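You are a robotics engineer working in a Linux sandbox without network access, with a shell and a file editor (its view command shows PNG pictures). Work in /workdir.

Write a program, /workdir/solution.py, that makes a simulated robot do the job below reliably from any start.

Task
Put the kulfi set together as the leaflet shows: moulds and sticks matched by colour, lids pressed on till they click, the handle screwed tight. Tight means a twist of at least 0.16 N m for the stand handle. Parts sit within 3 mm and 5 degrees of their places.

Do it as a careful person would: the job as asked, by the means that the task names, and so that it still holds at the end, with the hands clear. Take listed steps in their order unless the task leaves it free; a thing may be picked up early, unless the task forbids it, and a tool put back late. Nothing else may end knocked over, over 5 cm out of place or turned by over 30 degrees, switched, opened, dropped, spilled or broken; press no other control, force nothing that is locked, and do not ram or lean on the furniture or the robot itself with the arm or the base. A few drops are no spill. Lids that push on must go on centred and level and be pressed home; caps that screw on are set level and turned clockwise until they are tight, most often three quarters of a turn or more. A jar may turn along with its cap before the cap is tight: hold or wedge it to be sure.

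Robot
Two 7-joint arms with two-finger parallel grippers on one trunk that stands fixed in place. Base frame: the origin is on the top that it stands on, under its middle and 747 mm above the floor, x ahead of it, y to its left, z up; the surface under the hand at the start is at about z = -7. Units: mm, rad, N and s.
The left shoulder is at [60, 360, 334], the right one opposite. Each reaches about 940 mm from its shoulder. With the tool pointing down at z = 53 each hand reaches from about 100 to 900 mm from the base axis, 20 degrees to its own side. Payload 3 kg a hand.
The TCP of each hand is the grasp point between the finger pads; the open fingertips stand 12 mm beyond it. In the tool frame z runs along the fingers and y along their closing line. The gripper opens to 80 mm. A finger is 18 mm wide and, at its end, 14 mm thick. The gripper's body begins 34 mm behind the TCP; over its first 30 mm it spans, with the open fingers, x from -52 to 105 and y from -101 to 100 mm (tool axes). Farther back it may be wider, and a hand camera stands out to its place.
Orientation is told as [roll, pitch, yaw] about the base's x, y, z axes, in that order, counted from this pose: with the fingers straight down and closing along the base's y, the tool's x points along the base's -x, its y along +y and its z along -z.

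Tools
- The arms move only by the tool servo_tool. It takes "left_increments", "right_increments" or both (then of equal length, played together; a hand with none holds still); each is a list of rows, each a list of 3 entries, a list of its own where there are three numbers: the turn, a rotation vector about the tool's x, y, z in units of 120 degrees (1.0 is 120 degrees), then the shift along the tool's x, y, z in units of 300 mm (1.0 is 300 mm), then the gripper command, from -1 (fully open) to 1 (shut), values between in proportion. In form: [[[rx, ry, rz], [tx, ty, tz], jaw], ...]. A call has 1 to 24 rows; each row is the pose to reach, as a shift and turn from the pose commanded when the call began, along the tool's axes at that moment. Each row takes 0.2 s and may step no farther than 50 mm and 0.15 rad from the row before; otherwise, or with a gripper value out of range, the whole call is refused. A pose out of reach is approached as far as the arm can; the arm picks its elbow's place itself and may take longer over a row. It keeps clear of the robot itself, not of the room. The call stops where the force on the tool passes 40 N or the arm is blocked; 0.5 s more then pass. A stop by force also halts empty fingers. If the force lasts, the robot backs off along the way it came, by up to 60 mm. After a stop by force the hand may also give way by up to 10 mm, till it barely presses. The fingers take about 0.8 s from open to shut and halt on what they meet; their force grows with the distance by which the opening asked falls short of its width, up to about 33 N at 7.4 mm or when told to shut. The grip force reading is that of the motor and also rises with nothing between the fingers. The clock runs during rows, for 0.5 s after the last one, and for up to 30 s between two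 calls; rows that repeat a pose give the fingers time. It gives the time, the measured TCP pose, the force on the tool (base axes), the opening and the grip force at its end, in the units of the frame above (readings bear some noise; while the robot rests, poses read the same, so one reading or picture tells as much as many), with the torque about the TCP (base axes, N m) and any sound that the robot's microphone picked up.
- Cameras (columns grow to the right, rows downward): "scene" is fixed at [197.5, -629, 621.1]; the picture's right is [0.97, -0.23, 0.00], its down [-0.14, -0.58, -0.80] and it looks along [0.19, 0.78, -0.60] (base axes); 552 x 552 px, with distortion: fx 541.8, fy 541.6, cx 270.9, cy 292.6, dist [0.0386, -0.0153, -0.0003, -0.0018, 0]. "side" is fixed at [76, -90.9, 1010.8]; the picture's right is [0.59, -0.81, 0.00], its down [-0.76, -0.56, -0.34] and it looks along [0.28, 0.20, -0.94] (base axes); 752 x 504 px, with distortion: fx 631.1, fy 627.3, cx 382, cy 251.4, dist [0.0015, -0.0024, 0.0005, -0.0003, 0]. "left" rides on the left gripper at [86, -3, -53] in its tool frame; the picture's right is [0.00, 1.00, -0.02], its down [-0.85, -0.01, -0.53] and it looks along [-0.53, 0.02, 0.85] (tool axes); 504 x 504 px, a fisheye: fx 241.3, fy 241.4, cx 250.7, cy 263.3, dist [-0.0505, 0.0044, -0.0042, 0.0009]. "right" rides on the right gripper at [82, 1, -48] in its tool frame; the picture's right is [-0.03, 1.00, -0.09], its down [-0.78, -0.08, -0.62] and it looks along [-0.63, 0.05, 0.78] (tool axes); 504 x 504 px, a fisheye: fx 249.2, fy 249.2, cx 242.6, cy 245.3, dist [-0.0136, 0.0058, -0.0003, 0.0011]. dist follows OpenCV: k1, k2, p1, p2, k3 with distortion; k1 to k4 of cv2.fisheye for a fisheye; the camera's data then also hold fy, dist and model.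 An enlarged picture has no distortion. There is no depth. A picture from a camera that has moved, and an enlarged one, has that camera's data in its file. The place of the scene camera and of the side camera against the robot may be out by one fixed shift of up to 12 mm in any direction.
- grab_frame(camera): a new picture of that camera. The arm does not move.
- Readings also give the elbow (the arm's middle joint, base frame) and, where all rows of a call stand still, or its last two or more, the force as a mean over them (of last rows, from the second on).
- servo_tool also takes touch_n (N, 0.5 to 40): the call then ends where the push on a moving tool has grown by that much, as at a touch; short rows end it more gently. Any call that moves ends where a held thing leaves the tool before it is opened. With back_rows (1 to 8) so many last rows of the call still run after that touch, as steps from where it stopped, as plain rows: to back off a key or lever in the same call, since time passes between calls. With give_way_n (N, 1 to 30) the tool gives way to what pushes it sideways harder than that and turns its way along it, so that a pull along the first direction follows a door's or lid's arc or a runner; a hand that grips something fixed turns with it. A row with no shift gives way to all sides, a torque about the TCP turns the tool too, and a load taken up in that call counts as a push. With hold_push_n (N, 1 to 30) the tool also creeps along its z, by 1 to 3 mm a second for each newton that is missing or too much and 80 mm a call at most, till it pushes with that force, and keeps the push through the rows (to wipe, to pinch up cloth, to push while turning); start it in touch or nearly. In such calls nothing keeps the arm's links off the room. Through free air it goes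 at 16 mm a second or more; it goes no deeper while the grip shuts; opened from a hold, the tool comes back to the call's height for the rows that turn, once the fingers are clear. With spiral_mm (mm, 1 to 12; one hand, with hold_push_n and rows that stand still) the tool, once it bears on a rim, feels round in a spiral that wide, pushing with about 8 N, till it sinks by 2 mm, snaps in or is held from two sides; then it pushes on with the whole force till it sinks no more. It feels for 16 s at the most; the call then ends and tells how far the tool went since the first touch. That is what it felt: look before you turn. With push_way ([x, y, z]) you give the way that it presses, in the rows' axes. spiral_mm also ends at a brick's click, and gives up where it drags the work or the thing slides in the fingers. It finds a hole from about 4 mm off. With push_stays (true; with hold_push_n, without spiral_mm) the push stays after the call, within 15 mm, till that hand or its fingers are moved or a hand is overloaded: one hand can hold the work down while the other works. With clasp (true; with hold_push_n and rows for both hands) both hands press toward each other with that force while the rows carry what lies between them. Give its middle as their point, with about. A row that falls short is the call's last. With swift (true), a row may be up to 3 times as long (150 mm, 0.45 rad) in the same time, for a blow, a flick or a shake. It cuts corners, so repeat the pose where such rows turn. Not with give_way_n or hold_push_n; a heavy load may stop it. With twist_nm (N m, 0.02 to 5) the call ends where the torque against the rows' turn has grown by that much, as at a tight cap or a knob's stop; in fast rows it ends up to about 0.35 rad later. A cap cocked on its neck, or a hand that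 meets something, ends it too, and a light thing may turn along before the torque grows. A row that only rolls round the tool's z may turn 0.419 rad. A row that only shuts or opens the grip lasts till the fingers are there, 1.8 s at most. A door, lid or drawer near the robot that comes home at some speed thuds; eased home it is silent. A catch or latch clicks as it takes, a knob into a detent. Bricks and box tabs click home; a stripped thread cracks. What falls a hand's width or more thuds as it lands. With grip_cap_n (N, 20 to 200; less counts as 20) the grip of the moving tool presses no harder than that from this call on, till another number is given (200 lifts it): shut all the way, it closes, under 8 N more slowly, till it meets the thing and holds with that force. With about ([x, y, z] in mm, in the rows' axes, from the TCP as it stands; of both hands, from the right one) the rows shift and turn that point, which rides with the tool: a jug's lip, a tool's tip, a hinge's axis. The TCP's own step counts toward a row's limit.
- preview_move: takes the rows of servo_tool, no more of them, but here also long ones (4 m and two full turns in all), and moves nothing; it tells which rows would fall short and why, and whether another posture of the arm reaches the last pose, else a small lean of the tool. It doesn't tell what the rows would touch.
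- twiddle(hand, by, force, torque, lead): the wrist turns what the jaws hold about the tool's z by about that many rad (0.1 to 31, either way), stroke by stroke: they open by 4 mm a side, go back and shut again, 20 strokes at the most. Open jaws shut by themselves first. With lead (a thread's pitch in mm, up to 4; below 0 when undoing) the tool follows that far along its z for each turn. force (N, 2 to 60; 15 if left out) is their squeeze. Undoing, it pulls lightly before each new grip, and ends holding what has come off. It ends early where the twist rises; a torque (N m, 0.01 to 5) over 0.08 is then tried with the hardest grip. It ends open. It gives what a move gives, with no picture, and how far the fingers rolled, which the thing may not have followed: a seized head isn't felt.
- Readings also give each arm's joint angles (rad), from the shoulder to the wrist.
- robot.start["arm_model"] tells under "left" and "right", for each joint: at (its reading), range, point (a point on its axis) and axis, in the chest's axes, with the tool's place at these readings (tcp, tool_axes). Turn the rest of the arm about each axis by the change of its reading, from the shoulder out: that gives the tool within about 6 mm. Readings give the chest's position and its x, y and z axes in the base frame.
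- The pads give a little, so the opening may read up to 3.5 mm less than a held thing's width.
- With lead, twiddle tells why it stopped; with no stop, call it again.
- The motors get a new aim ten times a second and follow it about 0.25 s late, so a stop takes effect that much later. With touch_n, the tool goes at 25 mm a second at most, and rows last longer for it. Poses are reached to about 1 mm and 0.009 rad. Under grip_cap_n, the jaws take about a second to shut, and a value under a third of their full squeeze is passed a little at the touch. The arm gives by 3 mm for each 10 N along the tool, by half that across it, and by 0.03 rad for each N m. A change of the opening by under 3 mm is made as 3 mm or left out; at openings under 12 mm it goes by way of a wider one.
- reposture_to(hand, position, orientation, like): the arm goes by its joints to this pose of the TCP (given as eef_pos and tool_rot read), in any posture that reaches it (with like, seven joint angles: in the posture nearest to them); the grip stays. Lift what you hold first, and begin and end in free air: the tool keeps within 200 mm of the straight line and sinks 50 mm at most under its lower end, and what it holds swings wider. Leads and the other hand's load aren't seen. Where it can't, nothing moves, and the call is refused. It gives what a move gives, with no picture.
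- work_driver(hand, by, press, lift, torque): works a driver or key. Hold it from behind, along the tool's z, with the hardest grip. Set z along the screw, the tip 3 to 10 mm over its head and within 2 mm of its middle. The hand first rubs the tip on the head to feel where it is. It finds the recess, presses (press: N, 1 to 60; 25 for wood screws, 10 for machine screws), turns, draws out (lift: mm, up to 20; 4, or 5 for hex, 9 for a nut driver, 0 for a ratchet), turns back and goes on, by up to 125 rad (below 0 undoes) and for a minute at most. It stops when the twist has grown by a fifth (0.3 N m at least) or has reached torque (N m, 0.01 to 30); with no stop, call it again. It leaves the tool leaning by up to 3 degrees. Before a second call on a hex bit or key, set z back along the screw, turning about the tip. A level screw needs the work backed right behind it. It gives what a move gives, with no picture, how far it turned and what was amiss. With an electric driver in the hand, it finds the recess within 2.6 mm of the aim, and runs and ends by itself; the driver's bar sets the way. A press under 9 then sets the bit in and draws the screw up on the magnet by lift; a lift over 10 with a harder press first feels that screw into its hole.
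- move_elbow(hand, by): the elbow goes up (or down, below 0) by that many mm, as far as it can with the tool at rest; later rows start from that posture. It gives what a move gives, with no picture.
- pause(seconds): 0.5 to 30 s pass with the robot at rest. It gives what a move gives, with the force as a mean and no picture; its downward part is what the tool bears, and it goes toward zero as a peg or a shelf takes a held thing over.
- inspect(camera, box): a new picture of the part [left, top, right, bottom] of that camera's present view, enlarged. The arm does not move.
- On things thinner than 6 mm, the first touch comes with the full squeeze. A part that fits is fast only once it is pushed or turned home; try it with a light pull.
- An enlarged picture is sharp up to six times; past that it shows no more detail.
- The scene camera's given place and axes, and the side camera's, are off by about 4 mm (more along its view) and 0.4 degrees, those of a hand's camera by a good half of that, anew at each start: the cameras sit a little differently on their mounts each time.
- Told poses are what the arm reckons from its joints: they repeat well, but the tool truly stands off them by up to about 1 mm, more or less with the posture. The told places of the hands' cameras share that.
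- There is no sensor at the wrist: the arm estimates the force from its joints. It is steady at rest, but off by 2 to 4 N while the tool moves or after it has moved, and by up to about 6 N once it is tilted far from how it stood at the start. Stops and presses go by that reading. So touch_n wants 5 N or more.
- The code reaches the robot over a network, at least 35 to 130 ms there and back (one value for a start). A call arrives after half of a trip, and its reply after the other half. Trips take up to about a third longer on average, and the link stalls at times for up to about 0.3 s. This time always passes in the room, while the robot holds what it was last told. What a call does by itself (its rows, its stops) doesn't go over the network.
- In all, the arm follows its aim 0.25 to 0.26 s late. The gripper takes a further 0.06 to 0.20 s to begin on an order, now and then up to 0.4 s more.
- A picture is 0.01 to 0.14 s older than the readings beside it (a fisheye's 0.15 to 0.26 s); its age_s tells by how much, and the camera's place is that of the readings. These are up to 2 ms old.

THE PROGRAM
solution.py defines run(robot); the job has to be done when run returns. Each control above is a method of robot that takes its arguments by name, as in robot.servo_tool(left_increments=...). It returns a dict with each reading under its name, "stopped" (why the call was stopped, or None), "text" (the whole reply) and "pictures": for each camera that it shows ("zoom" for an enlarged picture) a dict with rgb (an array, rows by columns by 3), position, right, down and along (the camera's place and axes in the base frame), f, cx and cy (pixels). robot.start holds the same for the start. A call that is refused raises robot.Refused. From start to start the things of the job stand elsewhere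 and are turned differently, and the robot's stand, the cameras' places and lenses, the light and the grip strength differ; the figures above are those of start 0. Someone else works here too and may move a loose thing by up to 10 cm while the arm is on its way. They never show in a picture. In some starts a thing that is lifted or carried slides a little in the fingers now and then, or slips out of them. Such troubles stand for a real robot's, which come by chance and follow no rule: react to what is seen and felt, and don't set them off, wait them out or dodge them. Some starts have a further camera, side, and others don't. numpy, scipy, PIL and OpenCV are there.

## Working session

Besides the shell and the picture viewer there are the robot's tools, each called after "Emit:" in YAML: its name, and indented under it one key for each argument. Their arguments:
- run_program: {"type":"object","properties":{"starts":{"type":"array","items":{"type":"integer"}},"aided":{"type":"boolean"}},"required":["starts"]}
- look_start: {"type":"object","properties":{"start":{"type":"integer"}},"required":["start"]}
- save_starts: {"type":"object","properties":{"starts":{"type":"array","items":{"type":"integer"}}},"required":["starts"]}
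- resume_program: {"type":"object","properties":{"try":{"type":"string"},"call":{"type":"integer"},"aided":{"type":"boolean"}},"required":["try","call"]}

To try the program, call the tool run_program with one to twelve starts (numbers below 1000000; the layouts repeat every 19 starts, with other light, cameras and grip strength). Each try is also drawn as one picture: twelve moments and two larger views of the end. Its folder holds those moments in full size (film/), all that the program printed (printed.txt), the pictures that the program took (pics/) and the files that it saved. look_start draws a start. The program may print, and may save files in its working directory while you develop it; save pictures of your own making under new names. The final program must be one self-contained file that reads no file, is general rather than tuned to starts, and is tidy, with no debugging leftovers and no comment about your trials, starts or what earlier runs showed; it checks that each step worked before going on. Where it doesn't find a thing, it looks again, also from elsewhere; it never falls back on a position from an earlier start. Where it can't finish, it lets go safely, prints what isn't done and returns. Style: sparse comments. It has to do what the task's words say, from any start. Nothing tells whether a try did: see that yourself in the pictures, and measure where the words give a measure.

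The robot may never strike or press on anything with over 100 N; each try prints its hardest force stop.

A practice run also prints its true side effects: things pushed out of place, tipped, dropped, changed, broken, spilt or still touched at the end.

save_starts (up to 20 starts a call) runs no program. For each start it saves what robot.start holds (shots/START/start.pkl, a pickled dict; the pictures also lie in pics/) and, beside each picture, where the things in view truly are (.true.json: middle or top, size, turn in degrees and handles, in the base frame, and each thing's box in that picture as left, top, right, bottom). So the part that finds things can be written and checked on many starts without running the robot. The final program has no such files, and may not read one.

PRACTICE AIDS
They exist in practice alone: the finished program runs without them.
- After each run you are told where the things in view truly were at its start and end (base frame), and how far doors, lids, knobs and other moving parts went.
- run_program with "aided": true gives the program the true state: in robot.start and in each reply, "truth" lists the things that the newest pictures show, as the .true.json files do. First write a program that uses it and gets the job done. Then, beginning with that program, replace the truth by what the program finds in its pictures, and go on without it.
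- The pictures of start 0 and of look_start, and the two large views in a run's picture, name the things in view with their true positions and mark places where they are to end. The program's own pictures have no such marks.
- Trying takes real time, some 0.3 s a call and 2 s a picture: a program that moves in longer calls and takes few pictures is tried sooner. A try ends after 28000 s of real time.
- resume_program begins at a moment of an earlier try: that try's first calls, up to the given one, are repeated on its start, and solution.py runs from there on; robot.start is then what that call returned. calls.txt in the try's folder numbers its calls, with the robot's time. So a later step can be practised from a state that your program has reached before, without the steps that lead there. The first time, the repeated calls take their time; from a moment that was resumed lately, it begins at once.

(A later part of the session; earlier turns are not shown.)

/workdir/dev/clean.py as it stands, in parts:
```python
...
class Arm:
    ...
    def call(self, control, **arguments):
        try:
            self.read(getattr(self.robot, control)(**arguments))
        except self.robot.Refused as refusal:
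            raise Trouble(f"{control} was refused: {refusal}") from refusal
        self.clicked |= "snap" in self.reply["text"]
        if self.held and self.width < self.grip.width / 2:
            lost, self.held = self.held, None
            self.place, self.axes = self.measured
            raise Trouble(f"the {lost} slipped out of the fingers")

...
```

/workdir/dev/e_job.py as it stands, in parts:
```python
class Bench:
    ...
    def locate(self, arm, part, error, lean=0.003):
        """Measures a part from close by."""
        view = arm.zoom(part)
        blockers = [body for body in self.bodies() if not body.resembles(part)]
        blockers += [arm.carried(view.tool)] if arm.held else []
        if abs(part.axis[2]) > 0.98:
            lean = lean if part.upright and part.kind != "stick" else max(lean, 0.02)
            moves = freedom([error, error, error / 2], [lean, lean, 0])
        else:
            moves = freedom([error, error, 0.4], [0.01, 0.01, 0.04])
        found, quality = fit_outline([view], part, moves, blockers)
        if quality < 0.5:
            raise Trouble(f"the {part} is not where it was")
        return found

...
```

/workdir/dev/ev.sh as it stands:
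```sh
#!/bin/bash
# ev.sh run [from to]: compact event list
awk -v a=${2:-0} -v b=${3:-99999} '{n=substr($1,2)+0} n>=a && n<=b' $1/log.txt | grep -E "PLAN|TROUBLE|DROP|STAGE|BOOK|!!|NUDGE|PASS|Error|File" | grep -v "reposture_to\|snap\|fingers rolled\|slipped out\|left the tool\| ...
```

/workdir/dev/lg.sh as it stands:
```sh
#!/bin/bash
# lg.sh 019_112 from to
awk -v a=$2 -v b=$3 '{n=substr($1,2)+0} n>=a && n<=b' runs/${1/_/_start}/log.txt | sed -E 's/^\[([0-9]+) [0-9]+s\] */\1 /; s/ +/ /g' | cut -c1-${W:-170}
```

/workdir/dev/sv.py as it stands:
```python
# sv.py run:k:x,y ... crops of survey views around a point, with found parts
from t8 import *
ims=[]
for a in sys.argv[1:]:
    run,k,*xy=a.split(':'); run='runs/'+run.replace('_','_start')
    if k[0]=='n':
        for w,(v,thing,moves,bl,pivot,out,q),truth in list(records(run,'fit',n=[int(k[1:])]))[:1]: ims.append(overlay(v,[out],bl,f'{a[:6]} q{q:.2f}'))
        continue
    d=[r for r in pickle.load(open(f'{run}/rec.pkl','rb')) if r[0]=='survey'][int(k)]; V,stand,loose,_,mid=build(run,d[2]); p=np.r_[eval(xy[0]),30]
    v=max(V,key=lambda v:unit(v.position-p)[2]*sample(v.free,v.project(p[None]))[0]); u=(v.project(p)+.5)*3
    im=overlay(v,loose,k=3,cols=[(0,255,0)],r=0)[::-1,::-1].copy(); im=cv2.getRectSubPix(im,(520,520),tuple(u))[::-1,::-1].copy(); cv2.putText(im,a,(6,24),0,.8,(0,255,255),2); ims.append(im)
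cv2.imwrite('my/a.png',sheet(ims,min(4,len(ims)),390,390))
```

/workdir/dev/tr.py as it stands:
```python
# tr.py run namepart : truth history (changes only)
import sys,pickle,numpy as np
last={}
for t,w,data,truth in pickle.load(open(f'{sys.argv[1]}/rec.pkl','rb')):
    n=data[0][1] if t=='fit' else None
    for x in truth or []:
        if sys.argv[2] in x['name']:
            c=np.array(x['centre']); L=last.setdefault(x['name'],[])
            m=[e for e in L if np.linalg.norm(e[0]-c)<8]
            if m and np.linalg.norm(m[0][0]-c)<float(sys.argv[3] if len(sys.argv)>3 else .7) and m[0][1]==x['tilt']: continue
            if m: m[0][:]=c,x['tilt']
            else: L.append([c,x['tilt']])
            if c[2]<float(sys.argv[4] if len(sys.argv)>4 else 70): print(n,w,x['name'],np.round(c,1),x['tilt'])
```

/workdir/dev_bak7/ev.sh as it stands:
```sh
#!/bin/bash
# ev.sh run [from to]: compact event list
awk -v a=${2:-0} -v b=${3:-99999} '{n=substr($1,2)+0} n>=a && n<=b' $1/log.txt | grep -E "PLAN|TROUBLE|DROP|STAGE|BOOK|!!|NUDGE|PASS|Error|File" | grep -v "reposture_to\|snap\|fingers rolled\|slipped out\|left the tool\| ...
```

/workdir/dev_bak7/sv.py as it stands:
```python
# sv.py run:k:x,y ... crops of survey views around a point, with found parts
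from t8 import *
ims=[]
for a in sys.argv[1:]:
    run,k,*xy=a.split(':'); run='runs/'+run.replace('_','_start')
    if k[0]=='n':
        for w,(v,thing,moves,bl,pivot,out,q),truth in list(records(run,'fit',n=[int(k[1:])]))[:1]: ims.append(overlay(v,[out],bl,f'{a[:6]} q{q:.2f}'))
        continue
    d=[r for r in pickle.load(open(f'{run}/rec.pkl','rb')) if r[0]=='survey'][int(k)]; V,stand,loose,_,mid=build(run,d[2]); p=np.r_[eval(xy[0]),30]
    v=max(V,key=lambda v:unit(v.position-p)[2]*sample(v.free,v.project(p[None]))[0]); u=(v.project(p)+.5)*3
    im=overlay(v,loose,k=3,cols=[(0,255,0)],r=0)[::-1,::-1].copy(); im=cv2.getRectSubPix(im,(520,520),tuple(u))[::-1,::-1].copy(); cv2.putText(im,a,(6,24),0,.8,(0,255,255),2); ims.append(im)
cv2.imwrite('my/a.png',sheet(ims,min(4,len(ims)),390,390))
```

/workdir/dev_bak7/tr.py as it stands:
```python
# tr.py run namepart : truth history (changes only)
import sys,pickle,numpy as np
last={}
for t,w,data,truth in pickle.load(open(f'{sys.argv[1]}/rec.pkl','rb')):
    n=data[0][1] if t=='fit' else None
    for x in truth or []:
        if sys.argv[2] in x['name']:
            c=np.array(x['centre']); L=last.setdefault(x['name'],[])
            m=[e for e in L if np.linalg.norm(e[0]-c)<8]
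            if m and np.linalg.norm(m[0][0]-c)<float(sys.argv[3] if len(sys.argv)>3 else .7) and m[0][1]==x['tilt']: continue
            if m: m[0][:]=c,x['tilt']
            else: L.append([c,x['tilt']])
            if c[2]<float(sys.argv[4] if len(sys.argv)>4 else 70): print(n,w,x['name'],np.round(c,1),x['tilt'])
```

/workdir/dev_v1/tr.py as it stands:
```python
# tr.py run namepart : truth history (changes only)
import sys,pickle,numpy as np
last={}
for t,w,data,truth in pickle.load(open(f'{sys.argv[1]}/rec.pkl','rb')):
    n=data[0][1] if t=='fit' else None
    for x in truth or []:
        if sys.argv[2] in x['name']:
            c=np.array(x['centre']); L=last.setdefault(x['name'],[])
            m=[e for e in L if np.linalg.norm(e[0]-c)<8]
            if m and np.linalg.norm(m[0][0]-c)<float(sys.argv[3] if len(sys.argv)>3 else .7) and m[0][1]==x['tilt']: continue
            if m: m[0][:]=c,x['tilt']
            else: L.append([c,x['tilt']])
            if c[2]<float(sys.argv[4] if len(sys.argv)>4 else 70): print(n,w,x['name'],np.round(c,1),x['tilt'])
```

Emit:
run_program:
  starts: [123,124,125,126,127,128,129,130,131,132]
  aided: true

```text
start 123: the program ran to its end; ended at 1409 s after 827 calls; force stops 0; side effects: none; picture: runs/020_start123/film.png
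truly, at the start (base frame, mm): kulfi stand middle [363.0, 182.0, 43.0], turned -85.0 degrees; yellow kulfi mould middle [400.0, 576.0, 46.0], turned 39.0 degrees; yellow kulfi stick middle [443.0, -37.0, 63.0], turned -88.0 degrees; green kulfi mould middle [272.0, 498.0, 46.0], turned -31.0 degrees; green kulfi stick middle [449.0, -127.0, 63.0], turned -88.0 degrees; pink kulfi mould middle [303.0, 571.0, 46.0], turned -135.0 degrees; pink kulfi stick middle [442.0, 7.0, 63.0], turned -88.0 degrees; yellow kulfi mould middle [284.0, 383.0, 46.0], turned 90.0 degrees; yellow kulfi stick middle [448.0, -171.0, 63.0], turned -88.0 degrees; green kulfi mould middle [373.0, 458.0, 46.0], turned 114.0 degrees; green kulfi stick middle [452.0, -217.0, 63.0], turned -88.0 degrees; pink kulfi mould middle [367.0, 389.0, 46.0], turned -138.0 degrees; pink kulfi stick middle [446.0, -80.0, 63.0], turned -88.0 degrees; stand handle middle [471.0, 406.0, 51.0], turned -96.0 degrees; mould lid middle [350.0, -121.0, 12.0], turned -9.0 degrees; mould lid middle [243.0, -5.0, 12.0], turned 104.0 degrees
truly, at the end (base frame, mm): kulfi stand middle [363.0, 183.0, 43.0], turned -90.0 degrees; yellow kulfi mould middle [363.0, 119.0, 50.0], turned -124.0 degrees; yellow kulfi stick middle [363.0, 249.0, 84.0], turned -77.0 degrees; green kulfi mould middle [420.0, 151.0, 50.0], turned -159.0 degrees; green kulfi stick middle [420.0, 152.0, 84.0], turned -97.0 degrees; pink kulfi mould middle [419.0, 216.0, 50.0], turned 172.0 degrees; pink kulfi stick middle [418.0, 217.0, 84.0], turned -77.0 degrees; yellow kulfi mould middle [363.0, 249.0, 50.0], turned 97.0 degrees; yellow kulfi stick middle [363.0, 119.0, 84.0], turned -156.0 degrees; green kulfi mould middle [306.0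, 216.0, 50.0], turned -94.0 degrees; green kulfi stick middle [306.0, 216.0, 84.0], turned 15.0 degrees; pink kulfi mould middle [307.0, 150.0, 50.0], turned 82.0 degrees; pink kulfi stick middle [307.0, 150.0, 84.0], turned 53.0 degrees; stand handle middle [363.0, 183.0, 124.0], turned -51.0 degrees; mould lid middle [363.0, 249.0, 94.0], turned 23.0 degrees; mould lid middle [419.0, 216.0, 94.0], turned 99.0 degrees
The kulfi set is assembled.
calls 827 time 1409.2

start 124: the program ran to its end; ended at 640 s after 424 calls; force stops 0; side effects: none; picture: runs/020_start124/film.png
truly, at the start (base frame, mm): kulfi stand middle [319.0, 206.0, 42.0], turned -100.0 degrees; yellow kulfi mould middle [218.0, 425.0, 45.0], turned -51.0 degrees; yellow kulfi stick middle [461.0, 3.0, 63.0], turned -88.0 degrees; green kulfi mould middle [241.0, 594.0, 45.0], turned 37.0 degrees; green kulfi stick middle [464.0, -92.0, 63.0], turned -88.0 degrees; pink kulfi mould middle [310.0, 519.0, 45.0], turned 117.0 degrees; pink kulfi stick middle [459.0, 50.0, 63.0], turned -88.0 degrees; yellow kulfi mould middle [298.0, 449.0, 45.0], turned -11.0 degrees; yellow kulfi stick middle [466.0, -139.0, 63.0], turned -88.0 degrees; green kulfi mould middle [220.0, 529.0, 45.0], turned 75.0 degrees; green kulfi stick middle [467.0, -187.0, 63.0], turned -88.0 degrees; pink kulfi mould middle [327.0, 592.0, 45.0], turned -72.0 degrees; pink kulfi stick middle [462.0, -45.0, 63.0], turned -88.0 degrees; stand handle middle [411.0, 473.0, 50.0], turned -106.0 degrees; mould lid middle [329.0, -63.0, 9.0], turned 37.0 degrees; mould lid middle [239.0, 1.0, 9.0], turned 152.0 degrees
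truly, at the end (base frame, mm): kulfi stand middle [224.0, 219.0, 42.0], turned -99.0 degrees; yellow kulfi mould middle [218.0, 425.0, 45.0], turned -51.0 degrees; yellow kulfi stick middle [461.0, 3.0, 63.0], turned -88.0 degrees; green kulfi mould middle [241.0, 594.0, 45.0], turned 37.0 degrees; green kulfi stick middle [464.0, -92.0, 63.0], turned -88.0 degrees; pink kulfi mould middle [310.0, 519.0, 45.0], turned 117.0 degrees; pink kulfi stick middle [459.0, 50.0, 63.0], turned -88.0 degrees; yellow kulfi mould middle [298.0, 449.0, 45.0], turned -11.0 degrees; yellow kulfi stick middle [466.0, -139.0, 63.0], turned -88.0 degrees; green kulfi mould middle [220.0, 529.0, 45.0], turned 75.0 degrees; green kulfi stick middle [467.0, -187.0, 63.0], turned -88.0 degrees; pink kulfi mould middle [327.0, 592.0, 45.0], turned -72.0 degrees; pink kulfi stick middle [462.0, -45.0, 63.0], turned -88.0 degrees; stand handle middle [411.0, 473.0, 50.0], turned -106.0 degrees; mould lid middle [329.0, -63.0, 9.0], turned 37.0 degrees; mould lid middle [239.0, 1.0, 9.0], turned 152.0 degrees
Not done: the stand could not be measured, so no part is fitted.
calls 424 time 639.7

start 125: the program ran to its end; ended at 1314 s after 764 calls; force stops 0; side effects: none; picture: runs/020_start125/film.png
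truly, at the start (base frame, mm): kulfi stand middle [353.0, 92.0, 41.0], turned -71.0 degrees; yellow kulfi mould middle [311.0, 350.0, 44.0], turned 109.0 degrees; yellow kulfi stick middle [436.0, -124.0, 61.0], turned -93.0 degrees; green kulfi mould middle [338.0, 292.0, 44.0], turned -8.0 degrees; green kulfi stick middle [432.0, -216.0, 61.0], turned -93.0 degrees; pink kulfi mould middle [251.0, 297.0, 44.0], turned -101.0 degrees; pink kulfi stick middle [438.0, -79.0, 61.0], turned -93.0 degrees; yellow kulfi mould middle [226.0, 379.0, 44.0], turned -25.0 degrees; yellow kulfi stick middle [430.0, -262.0, 61.0], turned -93.0 degrees; green kulfi mould middle [378.0, 443.0, 44.0], turned -98.0 degrees; green kulfi stick middle [428.0, -308.0, 61.0], turned -93.0 degrees; pink kulfi mould middle [255.0, 487.0, 44.0], turned 119.0 degrees; pink kulfi stick middle [434.0, -170.0, 61.0], turned -93.0 degrees; stand handle middle [458.0, 304.0, 49.0], turned -171.0 degrees; mould lid middle [356.0, -162.0, 9.0], turned -167.0 degrees; mould lid middle [234.0, -90.0, 9.0], turned 134.0 degrees
truly, at the end (base frame, mm): kulfi stand middle [353.0, 93.0, 41.0], turned -73.0 degrees; yellow kulfi mould middle [333.0, 156.0, 48.0], turned 169.0 degrees; yellow kulfi stick middle [436.0, -124.0, 61.0], turned -93.0 degrees; green kulfi mould middle [288.0, 108.0, 48.0], turned -120.0 degrees; green kulfi stick middle [432.0, -216.0, 61.0], turned -93.0 degrees; pink kulfi mould middle [398.0, 143.0, 48.0], turned 11.0 degrees; pink kulfi stick middle [438.0, -79.0, 61.0], turned -93.0 degrees; yellow kulfi mould middle [373.0, 30.0, 48.0], turned -78.0 degrees; yellow kulfi stick middle [429.0, -262.0, 61.0], turned -93.0 degrees; green kulfi mould middle [418.0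, 79.0, 48.0], turned -162.0 degrees; green kulfi stick middle [427.0, -307.0, 61.0], turned -93.0 degrees; pink kulfi mould middle [307.0, 45.0, 48.0], turned 7.0 degrees; pink kulfi stick middle [434.0, -170.0, 61.0], turned -93.0 degrees; stand handle middle [353.0, 93.0, 123.0], turned -48.0 degrees; mould lid middle [356.0, -162.0, 9.0], turned -167.0 degrees; mould lid middle [505.0, 15.0, 5.0], turned 88.0 degrees
Not done: white lid, white lid, white lid, white lid, white lid, white lid, pink stick, yellow stick, green stick, pink stick, yellow stick, green stick.
calls 764 time 1314.1

start 126: the program ran to its end; ended at 1383 s after 805 calls; force stops 0; side effects: none; picture: runs/020_start126/film.png
truly, at the start (base frame, mm): kulfi stand middle [386.0, 130.0, 34.0], turned -89.0 degrees; yellow kulfi mould middle [371.0, -29.0, 37.0], turned 92.0 degrees; yellow kulfi stick middle [539.0, 465.0, 52.0], turned -100.0 degrees; green kulfi mould middle [368.0, -218.0, 37.0], turned 99.0 degrees; green kulfi stick middle [525.0, 385.0, 52.0], turned -100.0 degrees; pink kulfi mould middle [276.0, -210.0, 37.0], turned 48.0 degrees; pink kulfi stick middle [546.0, 506.0, 52.0], turned -100.0 degrees; yellow kulfi mould middle [289.0, -37.0, 37.0], turned -145.0 degrees; yellow kulfi stick middle [519.0, 344.0, 52.0], turned -100.0 degrees; green kulfi mould middle [345.0, -136.0, 37.0], turned -163.0 degrees; green kulfi stick middle [512.0, 304.0, 52.0], turned -100.0 degrees; pink kulfi mould middle [283.0, -136.0, 37.0], turned -43.0 degrees; pink kulfi stick middle [533.0, 424.0, 52.0], turned -100.0 degrees; stand handle middle [432.0, -182.0, 42.0], turned -148.0 degrees; mould lid middle [439.0, 401.0, 5.0], turned -38.0 degrees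; mould lid middle [377.0, 519.0, 5.0], turned -109.0 degrees
truly, at the end (base frame, mm): kulfi stand middle [388.0, 128.0, 34.0], turned -93.0 degrees; yellow kulfi mould middle [391.0, 188.0, 40.0], turned 92.0 degrees; yellow kulfi stick middle [539.0, 465.0, 52.0], turned -100.0 degrees; green kulfi mould middle [338.0, 161.0, 40.0], turned -104.0 degrees; green kulfi stick middle [526.0, 385.0, 52.0], turned -100.0 degrees; pink kulfi mould middle [441.0, 155.0, 40.0], turned -36.0 degrees; pink kulfi stick middle [546.0, 506.0, 52.0], turned -100.0 degrees; yellow kulfi mould middle [384.0, 68.0, 40.0], turned 141.0 degrees; yellow kulfi stick middle [520.0, 344.0, 52.0], turned -100.0 degrees; green kulfi mould middle [420.0, -47.0, 16.0], turned 99.0 degrees; green kulfi stick middle [512.0, 304.0, 52.0], turned -100.0 degrees; pink kulfi mould middle [335.0, 101.0, 40.0], turned 77.0 degrees; pink kulfi stick middle [533.0, 424.0, 52.0], turned -100.0 degrees; stand handle middle [388.0, 128.0, 107.0], turned -164.0 degrees; mould lid middle [480.0, 213.0, 2.0], turned -6.0 degrees; mould lid middle [377.0, 519.0, 5.0], turned -109.0 degrees
Not done: white lid, white lid, white lid, white lid, pink stick, yellow stick, green stick, pink stick, yellow stick, green stick.
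calls 805 time 1383.4

start 127: the program ran to its end; ended at 1903 s after 1099 calls; force stops 0; side effects: none; picture: runs/020_start127/film.png
truly, at the start (base frame, mm): kulfi stand middle [313.0, 197.0, 39.0], turned -79.0 degrees; yellow kulfi mould middle [312.0, 465.0, 42.0], turned 65.0 degrees; yellow kulfi stick middle [459.0, -6.0, 60.0], turned -85.0 degrees; green kulfi mould middle [233.0, 471.0, 42.0], turned 11.0 degrees; green kulfi stick middle [468.0, -99.0, 60.0], turned -85.0 degrees; pink kulfi mould middle [214.0, 390.0, 42.0], turned -171.0 degrees; pink kulfi stick middle [454.0, 41.0, 60.0], turned -85.0 degrees; yellow kulfi mould middle [303.0, 389.0, 42.0], turned -49.0 degrees; yellow kulfi stick middle [472.0, -146.0, 60.0], turned -85.0 degrees; green kulfi mould middle [217.0, 572.0, 42.0], turned -19.0 degrees; green kulfi stick middle [477.0, -193.0, 60.0], turned -85.0 degrees; pink kulfi mould middle [284.0, 564.0, 42.0], turned 116.0 degrees; pink kulfi stick middle [463.0, -53.0, 60.0], turned -85.0 degrees; stand handle middle [411.0, 466.0, 48.0], turned 132.0 degrees; mould lid middle [379.0, -77.0, 7.0], turned 51.0 degrees; mould lid middle [252.0, 15.0, 7.0], turned -73.0 degrees
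truly, at the end (base frame, mm): kulfi stand middle [313.0, 197.0, 39.0], turned -79.0 degrees; yellow kulfi mould middle [326.0, 131.0, 47.0], turned 5.0 degrees; yellow kulfi stick middle [301.0, 264.0, 82.0], turned 15.0 degrees; green kulfi mould middle [249.0, 219.0, 47.0], turned -26.0 degrees; green kulfi stick middle [377.0, 175.0, 82.0], turned -36.0 degrees; pink kulfi mould middle [262.0, 153.0, 47.0], turned 103.0 degrees; pink kulfi stick middle [263.0, 154.0, 82.0], turned -53.0 degrees; yellow kulfi mould middle [301.0, 264.0, 47.0], turned -164.0 degrees; yellow kulfi stick middle [327.0, 131.0, 82.0], turned -52.0 degrees; green kulfi mould middle [377.0, 175.0, 47.0], turned -124.0 degrees; green kulfi stick middle [249.0, 219.0, 82.0], turned -98.0 degrees; pink kulfi mould middle [365.0, 241.0, 47.0], turned 76.0 degrees; pink kulfi stick middle [365.0, 241.0, 82.0], turned -67.0 degrees; stand handle middle [313.0, 197.0, 124.0], turned -49.0 degrees; mould lid middle [249.0, 219.0, 92.0], turned 159.0 degrees; mould lid middle [326.0, 131.0, 92.0], turned -57.0 degrees
The kulfi set is assembled.
calls 1099 time 1902.5

start 128: the program ran to its end; ended at 2513 s after 1444 calls; force stops 0; side effects: none; picture: runs/020_start128/film.png
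truly, at the start (base frame, mm): kulfi stand middle [305.0, 163.0, 38.0], turned -81.0 degrees; yellow kulfi mould middle [360.0, 347.0, 41.0], turned -11.0 degrees; yellow kulfi stick middle [439.0, -12.0, 56.0], turned -79.0 degrees; green kulfi mould middle [301.0, 520.0, 41.0], turned 154.0 degrees; green kulfi stick middle [453.0, -93.0, 56.0], turned -79.0 degrees; pink kulfi mould middle [267.0, 353.0, 41.0], turned 146.0 degrees; pink kulfi stick middle [430.0, 28.0, 56.0], turned -79.0 degrees; yellow kulfi mould middle [264.0, 428.0, 41.0], turned 137.0 degrees; yellow kulfi stick middle [461.0, -132.0, 56.0], turned -79.0 degrees; green kulfi mould middle [396.0, 510.0, 41.0], turned 99.0 degrees; green kulfi stick middle [467.0, -173.0, 56.0], turned -79.0 degrees; pink kulfi mould middle [368.0, 432.0, 41.0], turned 157.0 degrees; pink kulfi stick middle [445.0, -53.0, 56.0], turned -79.0 degrees; stand handle middle [455.0, 367.0, 46.0], turned -133.0 degrees; mould lid middle [366.0, -86.0, 9.0], turned -90.0 degrees; mould lid middle [263.0, -38.0, 9.0], turned -95.0 degrees
truly, at the end (base frame, mm): kulfi stand middle [304.0, 164.0, 38.0], turned -85.0 degrees; yellow kulfi mould middle [310.0, 104.0, 44.0], turned -145.0 degrees; yellow kulfi stick middle [310.0, 104.0, 75.0], turned 98.0 degrees; green kulfi mould middle [250.0, 189.0, 44.0], turned 59.0 degrees; green kulfi stick middle [358.0, 138.0, 75.0], turned 157.0 degrees; pink kulfi mould middle [255.0, 130.0, 44.0], turned -10.0 degrees; pink kulfi stick middle [353.0, 198.0, 75.0], turned -66.0 degrees; yellow kulfi mould middle [299.0, 224.0, 44.0], turned 130.0 degrees; yellow kulfi stick middle [299.0, 224.0, 75.0], turned -79.0 degrees; green kulfi mould middle [358.0, 138.0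, 44.0], turned 5.0 degrees; green kulfi stick middle [251.0, 189.0, 75.0], turned 22.0 degrees; pink kulfi mould middle [353.0, 198.0, 44.0], turned 134.0 degrees; pink kulfi stick middle [256.0, 131.0, 75.0], turned 72.0 degrees; stand handle middle [304.0, 164.0, 112.0], turned -172.0 degrees; mould lid middle [250.0, 189.0, 84.0], turned 8.0 degrees; mould lid middle [299.0, 224.0, 84.0], turned -86.0 degrees
The kulfi set is assembled.
calls 1444 time 2512.7

start 129: the program ran to its end; ended at 1987 s after 1183 calls; force stops 0; side effects: none; picture: runs/020_start129/film.png
truly, at the start (base frame, mm): kulfi stand middle [353.0, 187.0, 43.0], turned -178.0 degrees; yellow kulfi mould middle [317.0, 482.0, 46.0], turned -57.0 degrees; yellow kulfi stick middle [476.0, -3.0, 63.0], turned -81.0 degrees; green kulfi mould middle [365.0, 392.0, 46.0], turned -140.0 degrees; green kulfi stick middle [490.0, -92.0, 63.0], turned -81.0 degrees; pink kulfi mould middle [223.0, 566.0, 46.0], turned 0.0 degrees; pink kulfi stick middle [469.0, 41.0, 63.0], turned -81.0 degrees; yellow kulfi mould middle [257.0, 463.0, 46.0], turned -30.0 degrees; yellow kulfi stick middle [497.0, -136.0, 63.0], turned -81.0 degrees; green kulfi mould middle [311.0, 569.0, 46.0], turned 142.0 degrees; green kulfi stick middle [504.0, -181.0, 63.0], turned -81.0 degrees; pink kulfi mould middle [255.0, 394.0, 46.0], turned 57.0 degrees; pink kulfi stick middle [483.0, -48.0, 63.0], turned -81.0 degrees; stand handle middle [429.0, 478.0, 51.0], turned 147.0 degrees; mould lid middle [397.0, -100.0, 12.0], turned 45.0 degrees; mould lid middle [286.0, -28.0, 12.0], turned -99.0 degrees
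truly, at the end (base frame, mm): kulfi stand middle [352.0, 188.0, 43.0], turned -179.0 degrees; yellow kulfi mould middle [417.0, 189.0, 50.0], turned -124.0 degrees; yellow kulfi stick middle [286.0, 186.0, 84.0], turned 105.0 degrees; green kulfi mould middle [383.0, 245.0, 50.0], turned -121.0 degrees; green kulfi stick middle [320.0, 132.0, 84.0], turned -118.0 degrees; pink kulfi mould middle [387.0, 132.0, 50.0], turned 171.0 degrees; pink kulfi stick middle [387.0, 132.0, 84.0], turned -135.0 degrees; yellow kulfi mould middle [286.0, 187.0, 50.0], turned -164.0 degrees; yellow kulfi stick middle [417.0, 189.0, 84.0], turned -18.0 degrees; green kulfi mould middle [320.0, 132.0, 50.0], turned 30.0 degrees; green kulfi stick middle [383.0, 246.0, 84.0], turned -13.0 degrees; pink kulfi mould middle [319.0, 245.0, 50.0], turned -80.0 degrees; pink kulfi stick middle [318.0, 245.0, 84.0], turned -38.0 degrees; stand handle middle [352.0, 188.0, 124.0], turned 178.0 degrees; mould lid middle [319.0, 245.0, 94.0], turned 96.0 degrees; mould lid middle [417.0, 189.0, 94.0], turned -68.0 degrees
The kulfi set is assembled.
calls 1183 time 1987.4

start 130: the program ran to its end; ended at 1828 s after 1057 calls; force stops 0; side effects: none; picture: runs/020_start130/film.png
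truly, at the start (base frame, mm): kulfi stand middle [349.0, 120.0, 39.0], turned -83.0 degrees; yellow kulfi mould middle [314.0, -173.0, 42.0], turned -150.0 degrees; yellow kulfi stick middle [507.0, 499.0, 59.0], turned -93.0 degrees; green kulfi mould middle [260.0, -151.0, 42.0], turned 21.0 degrees; green kulfi stick middle [503.0, 412.0, 59.0], turned -93.0 degrees; pink kulfi mould middle [267.0, -234.0, 42.0], turned -57.0 degrees; pink kulfi stick middle [510.0, 543.0, 59.0], turned -93.0 degrees; yellow kulfi mould middle [332.0, -72.0, 42.0], turned 90.0 degrees; yellow kulfi stick middle [502.0, 368.0, 59.0], turned -93.0 degrees; green kulfi mould middle [283.0, -35.0, 42.0], turned -104.0 degrees; green kulfi stick middle [499.0, 325.0, 59.0], turned -93.0 degrees; pink kulfi mould middle [332.0, -270.0, 42.0], turned 84.0 degrees; pink kulfi stick middle [505.0, 455.0, 59.0], turned -93.0 degrees; stand handle middle [408.0, -186.0, 47.0], turned 149.0 degrees; mould lid middle [397.0, 424.0, 9.0], turned 100.0 degrees; mould lid middle [336.0, 535.0, 9.0], turned -84.0 degrees
truly, at the end (base frame, mm): kulfi stand middle [352.0, 119.0, 39.0], turned -85.0 degrees; yellow kulfi mould middle [357.0, 56.0, 46.0], turned 91.0 degrees; yellow kulfi stick middle [358.0, 56.0, 79.0], turned 173.0 degrees; green kulfi mould middle [295.0, 146.0, 46.0], turned 102.0 degrees; green kulfi stick middle [409.0, 92.0, 79.0], turned -95.0 degrees; pink kulfi mould middle [404.0, 156.0, 46.0], turned -109.0 degrees; pink kulfi stick middle [404.0, 156.0, 79.0], turned -114.0 degrees; yellow kulfi mould middle [347.0, 182.0, 46.0], turned 98.0 degrees; yellow kulfi stick middle [348.0, 182.0, 79.0], turned 18.0 degrees; green kulfi mould middle [410.0, 93.0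, 46.0], turned -111.0 degrees; green kulfi stick middle [295.0, 146.0, 79.0], turned 103.0 degrees; pink kulfi mould middle [300.0, 83.0, 46.0], turned -120.0 degrees; pink kulfi stick middle [300.0, 83.0, 79.0], turned 84.0 degrees; stand handle middle [352.0, 119.0, 118.0], turned 113.0 degrees; mould lid middle [410.0, 93.0, 89.0], turned 98.0 degrees; mould lid middle [404.0, 156.0, 89.0], turned -113.0 degrees
The kulfi set is assembled.
calls 1057 time 1827.7

start 131: the program ran to its end; ended at 1770 s after 911 calls; force stops 0; side effects: none; picture: runs/020_start131/film.png
truly, at the start (base frame, mm): kulfi stand middle [304.0, -117.0, 34.0], turned 75.0 degrees; yellow kulfi mould middle [291.0, -273.0, 37.0], turned 159.0 degrees; yellow kulfi stick middle [462.0, 229.0, 53.0], turned -90.0 degrees; green kulfi mould middle [364.0, -300.0, 37.0], turned -153.0 degrees; green kulfi stick middle [463.0, 145.0, 53.0], turned -90.0 degrees; pink kulfi mould middle [257.0, -437.0, 37.0], turned 64.0 degrees; pink kulfi stick middle [461.0, 271.0, 53.0], turned -90.0 degrees; yellow kulfi mould middle [263.0, -349.0, 37.0], turned 47.0 degrees; yellow kulfi stick middle [462.0, 103.0, 53.0], turned -90.0 degrees; green kulfi mould middle [353.0, -448.0, 37.0], turned 122.0 degrees; green kulfi stick middle [462.0, 61.0, 53.0], turned -90.0 degrees; pink kulfi mould middle [349.0, -394.0, 37.0], turned 42.0 degrees; pink kulfi stick middle [462.0, 187.0, 53.0], turned -90.0 degrees; stand handle middle [425.0, -399.0, 42.0], turned 139.0 degrees; mould lid middle [409.0, 157.0, 5.0], turned -69.0 degrees; mould lid middle [280.0, 234.0, 5.0], turned 114.0 degrees
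truly, at the end (base frame, mm): kulfi stand middle [304.0, -118.0, 34.0], turned 72.0 degrees; yellow kulfi mould middle [286.0, -175.0, 41.0], turned -37.0 degrees; yellow kulfi stick middle [461.0, 229.0, 53.0], turned -90.0 degrees; green kulfi mould middle [264.0, -72.0, 41.0], turned -30.0 degrees; green kulfi stick middle [462.0, 144.0, 53.0], turned -90.0 degrees; pink kulfi mould middle [189.0, 21.0, 9.0], turned 45.0 degrees; pink kulfi stick middle [461.0, 272.0, 53.0], turned -90.0 degrees; yellow kulfi mould middle [322.0, -59.0, 41.0], turned 46.0 degrees; yellow kulfi stick middle [462.0, 103.0, 53.0], turned -90.0 degrees; green kulfi mould middle [345.0, -163.0, 41.0], turned 177.0 degrees; green kulfi stick middle [462.0, 61.0, 53.0], turned -90.0 degrees; pink kulfi mould middle [365.0, -105.0, 41.0], turned 102.0 degrees; pink kulfi stick middle [462.0, 186.0, 53.0], turned -90.0 degrees; stand handle middle [304.0, -118.0, 110.0], turned 61.0 degrees; mould lid middle [409.0, 157.0, 5.0], turned -69.0 degrees; mould lid middle [280.0, 234.0, 5.0], turned 114.0 degrees
Not done: pink mould, white lid, white lid, white lid, white lid, white lid, white lid, pink stick, yellow stick, green stick, pink stick, yellow stick, green stick.
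calls 911 time 1770.4

start 132: the program ran to its end; ended at 1967 s after 1127 calls; force stops 0; side effects: none; picture: runs/020_start132/film.png
truly, at the start (base frame, mm): kulfi stand middle [340.0, 130.0, 44.0], turned -99.0 degrees; yellow kulfi mould middle [269.0, 384.0, 47.0], turned -133.0 degrees; yellow kulfi stick middle [487.0, -82.0, 64.0], turned -89.0 degrees; green kulfi mould middle [303.0, 476.0, 47.0], turned -79.0 degrees; green kulfi stick middle [489.0, -173.0, 64.0], turned -89.0 degrees; pink kulfi mould middle [294.0, 319.0, 47.0], turned 90.0 degrees; pink kulfi stick middle [486.0, -34.0, 64.0], turned -89.0 degrees; yellow kulfi mould middle [370.0, 467.0, 47.0], turned -12.0 degrees; yellow kulfi stick middle [491.0, -220.0, 64.0], turned -89.0 degrees; green kulfi mould middle [360.0, 324.0, 47.0], turned 142.0 degrees; green kulfi stick middle [490.0, -268.0, 64.0], turned -89.0 degrees; pink kulfi mould middle [377.0, 382.0, 47.0], turned 105.0 degrees; pink kulfi stick middle [488.0, -128.0, 64.0], turned -89.0 degrees; stand handle middle [468.0, 346.0, 52.0], turned -154.0 degrees; mould lid middle [401.0, -164.0, 12.0], turned -129.0 degrees; mould lid middle [274.0, -73.0, 12.0], turned 164.0 degrees
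truly, at the end (base frame, mm): kulfi stand middle [339.0, 130.0, 44.0], turned -99.0 degrees; yellow kulfi mould middle [351.0, 196.0, 51.0], turned -157.0 degrees; yellow kulfi stick middle [351.0, 197.0, 86.0], turned -23.0 degrees; green kulfi mould middle [286.0, 173.0, 51.0], turned 115.0 degrees; green kulfi stick middle [287.0, 173.0, 86.0], turned -94.0 degrees; pink kulfi mould middle [276.0, 106.0, 51.0], turned -2.0 degrees; pink kulfi stick middle [276.0, 106.0, 86.0], turned -58.0 degrees; yellow kulfi mould middle [329.0, 64.0, 51.0], turned -88.0 degrees; yellow kulfi stick middle [329.0, 63.0, 86.0], turned 72.0 degrees; green kulfi mould middle [391.0, 88.0, 51.0], turned 155.0 degrees; green kulfi stick middle [392.0, 88.0, 86.0], turned -137.0 degrees; pink kulfi mould middle [402.0, 154.0, 51.0], turned -33.0 degrees; pink kulfi stick middle [402.0, 155.0, 86.0], turned -87.0 degrees; stand handle middle [339.0, 130.0, 127.0], turned -73.0 degrees; mould lid middle [351.0, 196.0, 96.0], turned -105.0 degrees; mould lid middle [391.0, 88.0, 96.0], turned 155.0 degrees
The kulfi set is assembled.
calls 1127 time 1966.5
```

```bash
cd /workdir; dev/lg.sh 020_124 0 999 | head -8; python dev/tr.py runs/020_start124 stand | head -5; for s in 125 126 131; do echo "== $s"; W=100 dev/ev.sh runs/020_start$s | grep -v "BOOK.* home$" | awk '/DROP|TROUBLE/{f=1} f' | head -28; done; for s in 123 127 128 129 130 132; do echo "== $s" $(grep -E "DROP|TROUBLE" runs/020_start$s/log.txt | sed -E 's/^\[([0-9]+) [0-9]+s\] */\1 /; s/TROUBLE the //; s/ out of the fingers//; s/ is not where it was/ gone/; s/ +/ /g' | tr '\n' ';' | cut -c1-600); done
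```

```text
94 TROUBLE the stand's rings can't be made out
138 !! reposture_to [[0.26, -0.391, 0.009, 2.513, 0.003, 1.016, 0.265], [0.463, -0.457, -0.698, 2.519, -0.34, 1.007, 0.005], [460.3, 250.1, 319.9], [464.8, -470.1, 299.8]
158 !! servo_tool ['right hand out of reach, approached as far as the arm can: row 7 (row 7: the arm would meet the other arm; short by 6.0 mm and 0.035 rad)', [-0.208, -
159 TROUBLE the right arm did not get there (out of reach)
221 !! reposture_to [[-0.546, -0.367, -0.346, 2.525, -0.145, 0.972, -0.784], [0.262, -0.387, 0.005, 2.512, 0.003, 1.021, 0.265], [319.9, 689.6, 299.2], [460.0, -250.3, 31
225 !! servo_tool ['right hand out of reach, approached as far as the arm can: row 3 (row 3: the arm would meet the other arm; short by 6.0 mm and 0.052 rad)', [-0.546, -
226 TROUBLE the right arm did not get there (out of reach)
288 !! servo_tool ['right hand out of reach, approached as far as the arm can: row 5 (row 5: the arm would meet the other arm; short by 4.0 mm and 0.017 rad)', [-0.922, -
5 spot_stand kulfi stand [319. 206.  42.] 0
5 spot_stand stand handle [411. 473.  50.] 0
20 calibrate kulfi stand [224. 219.  42.] 0
== 125
391 DROP white-lid [234 -89 215]
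452 BOOK white-lid loose [ 80 -64 -67] tilt160
452 PLAN white-lid [497 14 16] az-0.94 left lean-149 cost1.5/1.5
466 TROUBLE the hand met something beside the white-lid
524 BOOK white-lid loose [ 82 -64 -66] tilt172
524 PLAN white-lid [500 14 17] az-0.99 right lean-161 cost1.2/1.2
543 TROUBLE the hand met something beside the white-lid
597 BOOK white-lid loose [ 83 -64 -67] tilt169
597 PLAN white-lid [500 14 16] az-0.98 right lean-157 cost5.2/5.2
616 TROUBLE the hand met something beside the white-lid
670 BOOK white-lid loose [ 87 -64 -69 ] tilt179
670 PLAN white-lid [504 14 14] az-1.00 left lean191 cost5.7/5.7
684 TROUBLE the hand met something beside the white-lid
742 BOOK white-lid loose [ 86 -64 -68] tilt179
742 PLAN white-lid [504 14 15] az-1.00 right lean-161 cost6.0/6.0
760 TROUBLE the hand met something beside the white-lid
== 126
432 DROP white-lid [439 401 192]
493 BOOK white-lid loose [-0 -0 9] tilt179 
493 PLAN white-lid [437 326 -2] left lean0 cost0.6/0.0
529 PLAN white-lid [437 95 81] az-1.00 right lean197 cost4.9/4.9
565 TROUBLE the white-lid could not be handed over
== 131
177 TROUBLE the green-mould is not where it was
233 BOOK green-mould loose [ 87 -179 10] tilt84
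233 PLAN green-mould [ 432 -342 9] az0.09 right lean109 cost13.3/2.1
254 STAGE green-mould [ 442 -301 8]
263 PLAN green-mould [ 443 -301 7] az0.09 right lean85 cost3.0/1.5
297 PLAN green-mould [ 352 -449 -5] right lean12 cost0.8/0.5
331 PLAN pink-mould [ 349 -393 -2] right lean12 cost0.6/0.4
363 PLAN yellow-mould [ 290 -274 -2] left lean12 cost1.1/0.7
384 DROP yellow-mould [ 292 -272 248]
442 BOOK yellow-mould loose [ 17 -90 10 ] tilt84
442 PLAN yellow-mould [ 303 -266 9] az0.10 right lean-48 cost8.2/2.4
477 PLAN yellow-mould [ 263 -349 -2] right lean36 cost5.9/0.7
511 PLAN pink-mould [ 257 -437 -2] right lean36 cost9.3/0.6
528 DROP pink-mould [ 258 -437 247]
590 BOOK pink-mould loose [-45 65 5] tilt85
590 PLAN pink-mould [219 -5 5] az0.09 left lean85 cost16.6/0.5
609 TROUBLE the hand met something beside the pink-mould
665 BOOK pink-mould loose [-45 65 6] tilt85
665 PLAN pink-mould [219 -6 5] az0.09 left lean109 cost17.3/0.8
684 TROUBLE the hand met something beside the pink-mould
740 BOOK pink-mould loose [-45 66 5] tilt84
740 PLAN pink-mould [219 -6 5] az0.09 right lean97 cost17.6/2.0
754 TROUBLE the hand met something beside the pink-mould
813 BOOK pink-mould loose [-45 65 6] tilt85
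813 PLAN pink-mould [219 -6 5] az0.08 left lean85 cost21.7/5.5
832 TROUBLE the hand met something beside the pink-mould
888 BOOK pink-mould loose [-45 64 6] tilt85
888 PLAN pink-mould [219 -6 5] az0.09 left lean97 cost23.1/5.7
== 123
== 127 675 hand met something beside the white lid;934 green stick slipped;
== 128 243 DROP yellow mould [361.1 347.6 117.2];245 yellow mould slipped;458 pink mould found no flat place;509 pink mould found no flat place;651 DROP green mould [301.9 521.7 205.3];653 green mould slipped;1308 green stick does not go in;
== 129 141 DROP blue handle [428.2 478.3 192.6];143 blue handle slipped;658 hand met something beside the white lid;737 hand met something beside the white lid;804 hand met something beside the white lid;
== 130 459 DROP white lid [409.7 90.9 204. ];465 white lid slipped;681 DROP white lid [279.1 -57.9 205.4];683 white lid slipped;
== 132 208 fingers missed the pink mould;630 white lid slipped;841 yellow stick slipped;1063 DROP green stick [286.6 174. 301.9];1065 green stick slipped;
```

```bash
cd /workdir && export OMP_NUM_THREADS=1; dev/lg.sh 020_126 529 605 | grep -v refined | cut -c1-150; python dev/tr.py runs/020_start126 "green kulfi mould" | tail -3; for a in "020_125 452 466" "020_131 600 609" "020_127 660 675" "020_129 640 658" "020_129 722 737" "020_128 450 458" "020_132 200 208"; do echo "-- $a"; dev/lg.sh $a | grep -v "refined\|BOOK\|TROUBLE\|locate_stand" | tail -4| cut -c1-130; done; python dev/sv.py 020_125:1:500,14 020_131:4:190,20 020_124:n0 2>/dev/null
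```

```text
529 fit locate white lid q0.96 d[-0.7 -0.4 -0.2] tilt0.1/0.1
529 BOOK white lid home [-0.7 -0.4 -0.2] tilt0.1 
529 PLAN white lid [437.7 95.7 81.3] az-1.00 right lean197 w46.6 cost4.9/4.9 cpu1
541 fit locate white lid q0.99 d[0.1 0. 0.7] tilt0.6/179.7
545 fit locate white lid q0.98 d[ 0.1 -0.1 0.1] tilt0.2/180.0
547 feel 8 free left over [ 0.3 0.1 -0. ] F [-0.3 1.4 1.1]
548 width 45.6 q [0.76, 0.64, 0.1, 1.8, 0.04, 1.0, 0.28]
555 fit locate_held white lid q0.79 d[ 0.2 0.2 -0. ] tilt0.4/90.6
563 feel 10 touch left over [ 0.8 33. -0.2] F [-0.4 -1. 1.7]
565 TROUBLE the white lid could not be handed over
604 SURVEY 6 views 9 of 9 cpu6 stand [386.5 127.9 -6.3] | wl350,447 wl375,519 wl345,329 ps531,424 ps544,506 ys519,343 ys537,465 gs524,385 gs511,304
234 locate_stand green kulfi mould [437.  96.  40.] 0
339 locate_stand green kulfi mould [338. 161.  40.] 0
414 locate_stand green kulfi mould [438.  96.  40.] 0
-- 020_125 452 466
452 PLAN white lid [497.6 14.6 16.7] az-0.94 left lean-149 w51.9 cost1.5/1.5 cpu2
459 fit locate white lid q0.59 d[0.1 0.1 0.1] tilt0.2/160.5 err[-0.2 -0.4 0.9] tt160
463 fit locate white lid q0.81 d[-0. -0.1 -0.2] tilt0.1/160.4 err[-0.2 -0.5 0.7] tt160
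466 feel 8 touch left over [ 0.9 0.3 23.6] F [-1.5 1. -0.2]
-- 020_131 600 609
602 fit locate pink mould q0.90 d[ 0.7 -0.9 -0.2] tilt0.5/85.7 err[ 1.3 -0.1 -0.2] tt85
606 fit locate pink mould q0.84 d[-0.1 0.3 -0.3] tilt0.5/85.2 err[ 1.2 0.3 -0.6] tt85
609 feel 8 touch left over [ 0.2 -0.4 7. ] F [0.5 0.1 1.1]
-- 020_127 660 675
669 fit locate white lid q0.92 d[ 2.1 4.5 -0.2] tilt0.0/0.0
672 fit locate white lid q0.93 d[ 0.1 -0.3 -0.1] tilt0.0/0.1
675 feel 6 touch left over [-0.3 0.1 11. ] F [-2.5 0.1 2.1]
-- 020_129 640 658
645 PLAN white lid [ 269.2 -214.4 4.2] az1.00 left lean-12 w51.1 cost5.2/0.2 cpu2
652 fit locate white lid q0.85 d[ 2. 3. -0.5] tilt0.0/0.0
655 fit locate white lid q0.85 d[-0. -0.1 -0.2] tilt0.0/0.0
658 feel 6 touch left over [ 0.1 -0.2 10.6] F [ 0. 1.1 -0.9]
-- 020_129 722 737
732 fit locate white lid q0.96 d[-0.2 -0.6 -0. ] tilt0.0/0.2
735 fit locate white lid q0.94 d[-0. 0. 0.1] tilt0.0/0.2
737 feel 6 touch left over [ 0.1 -0.4 9.7] F [-2.4 -0.1 2.2]
-- 020_128 450 458
452 fit locate_held pink mould q0.98 d[ 0. -0.1 -0.6] tilt0.3/84.4 err[ 0.1 0.3 -1.2] tt85
452 STAGE pink mould [450.3 557.1 12.9] q [-0.09, 0.31, -0.42, 2.27, 0.28, 1.09, 0.07]
456 fit locate_held pink mould q0.98 d[-0. 0. 0.] tilt0.1/84.5 err[ 0.1 0.5 -0.7] tt85
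458 feel 6 touch left over [ 0.8 -0. 14.4] F [-0.8 -0.8 1.1]
-- 020_132 200 208
200 fit locate pink mould q0.90 d[ 0.4 0.4 -2.2] tilt0.3/0.3 err[-0.1 0.7 -0.6] tt0
204 fit locate pink mould q0.95 d[ 0.4 -0.1 -0.1] tilt0.2/0.1 err[ 0.3 0.6 -0.7] tt0
206 feel 8 free left over [0.1 0.2 0.3] F [ 0.7 -0.4 0.4]
207 width 0.0 q [-0.07, -0.0, -0.02, 2.85, 0.23, 0.49, 0.32]
```

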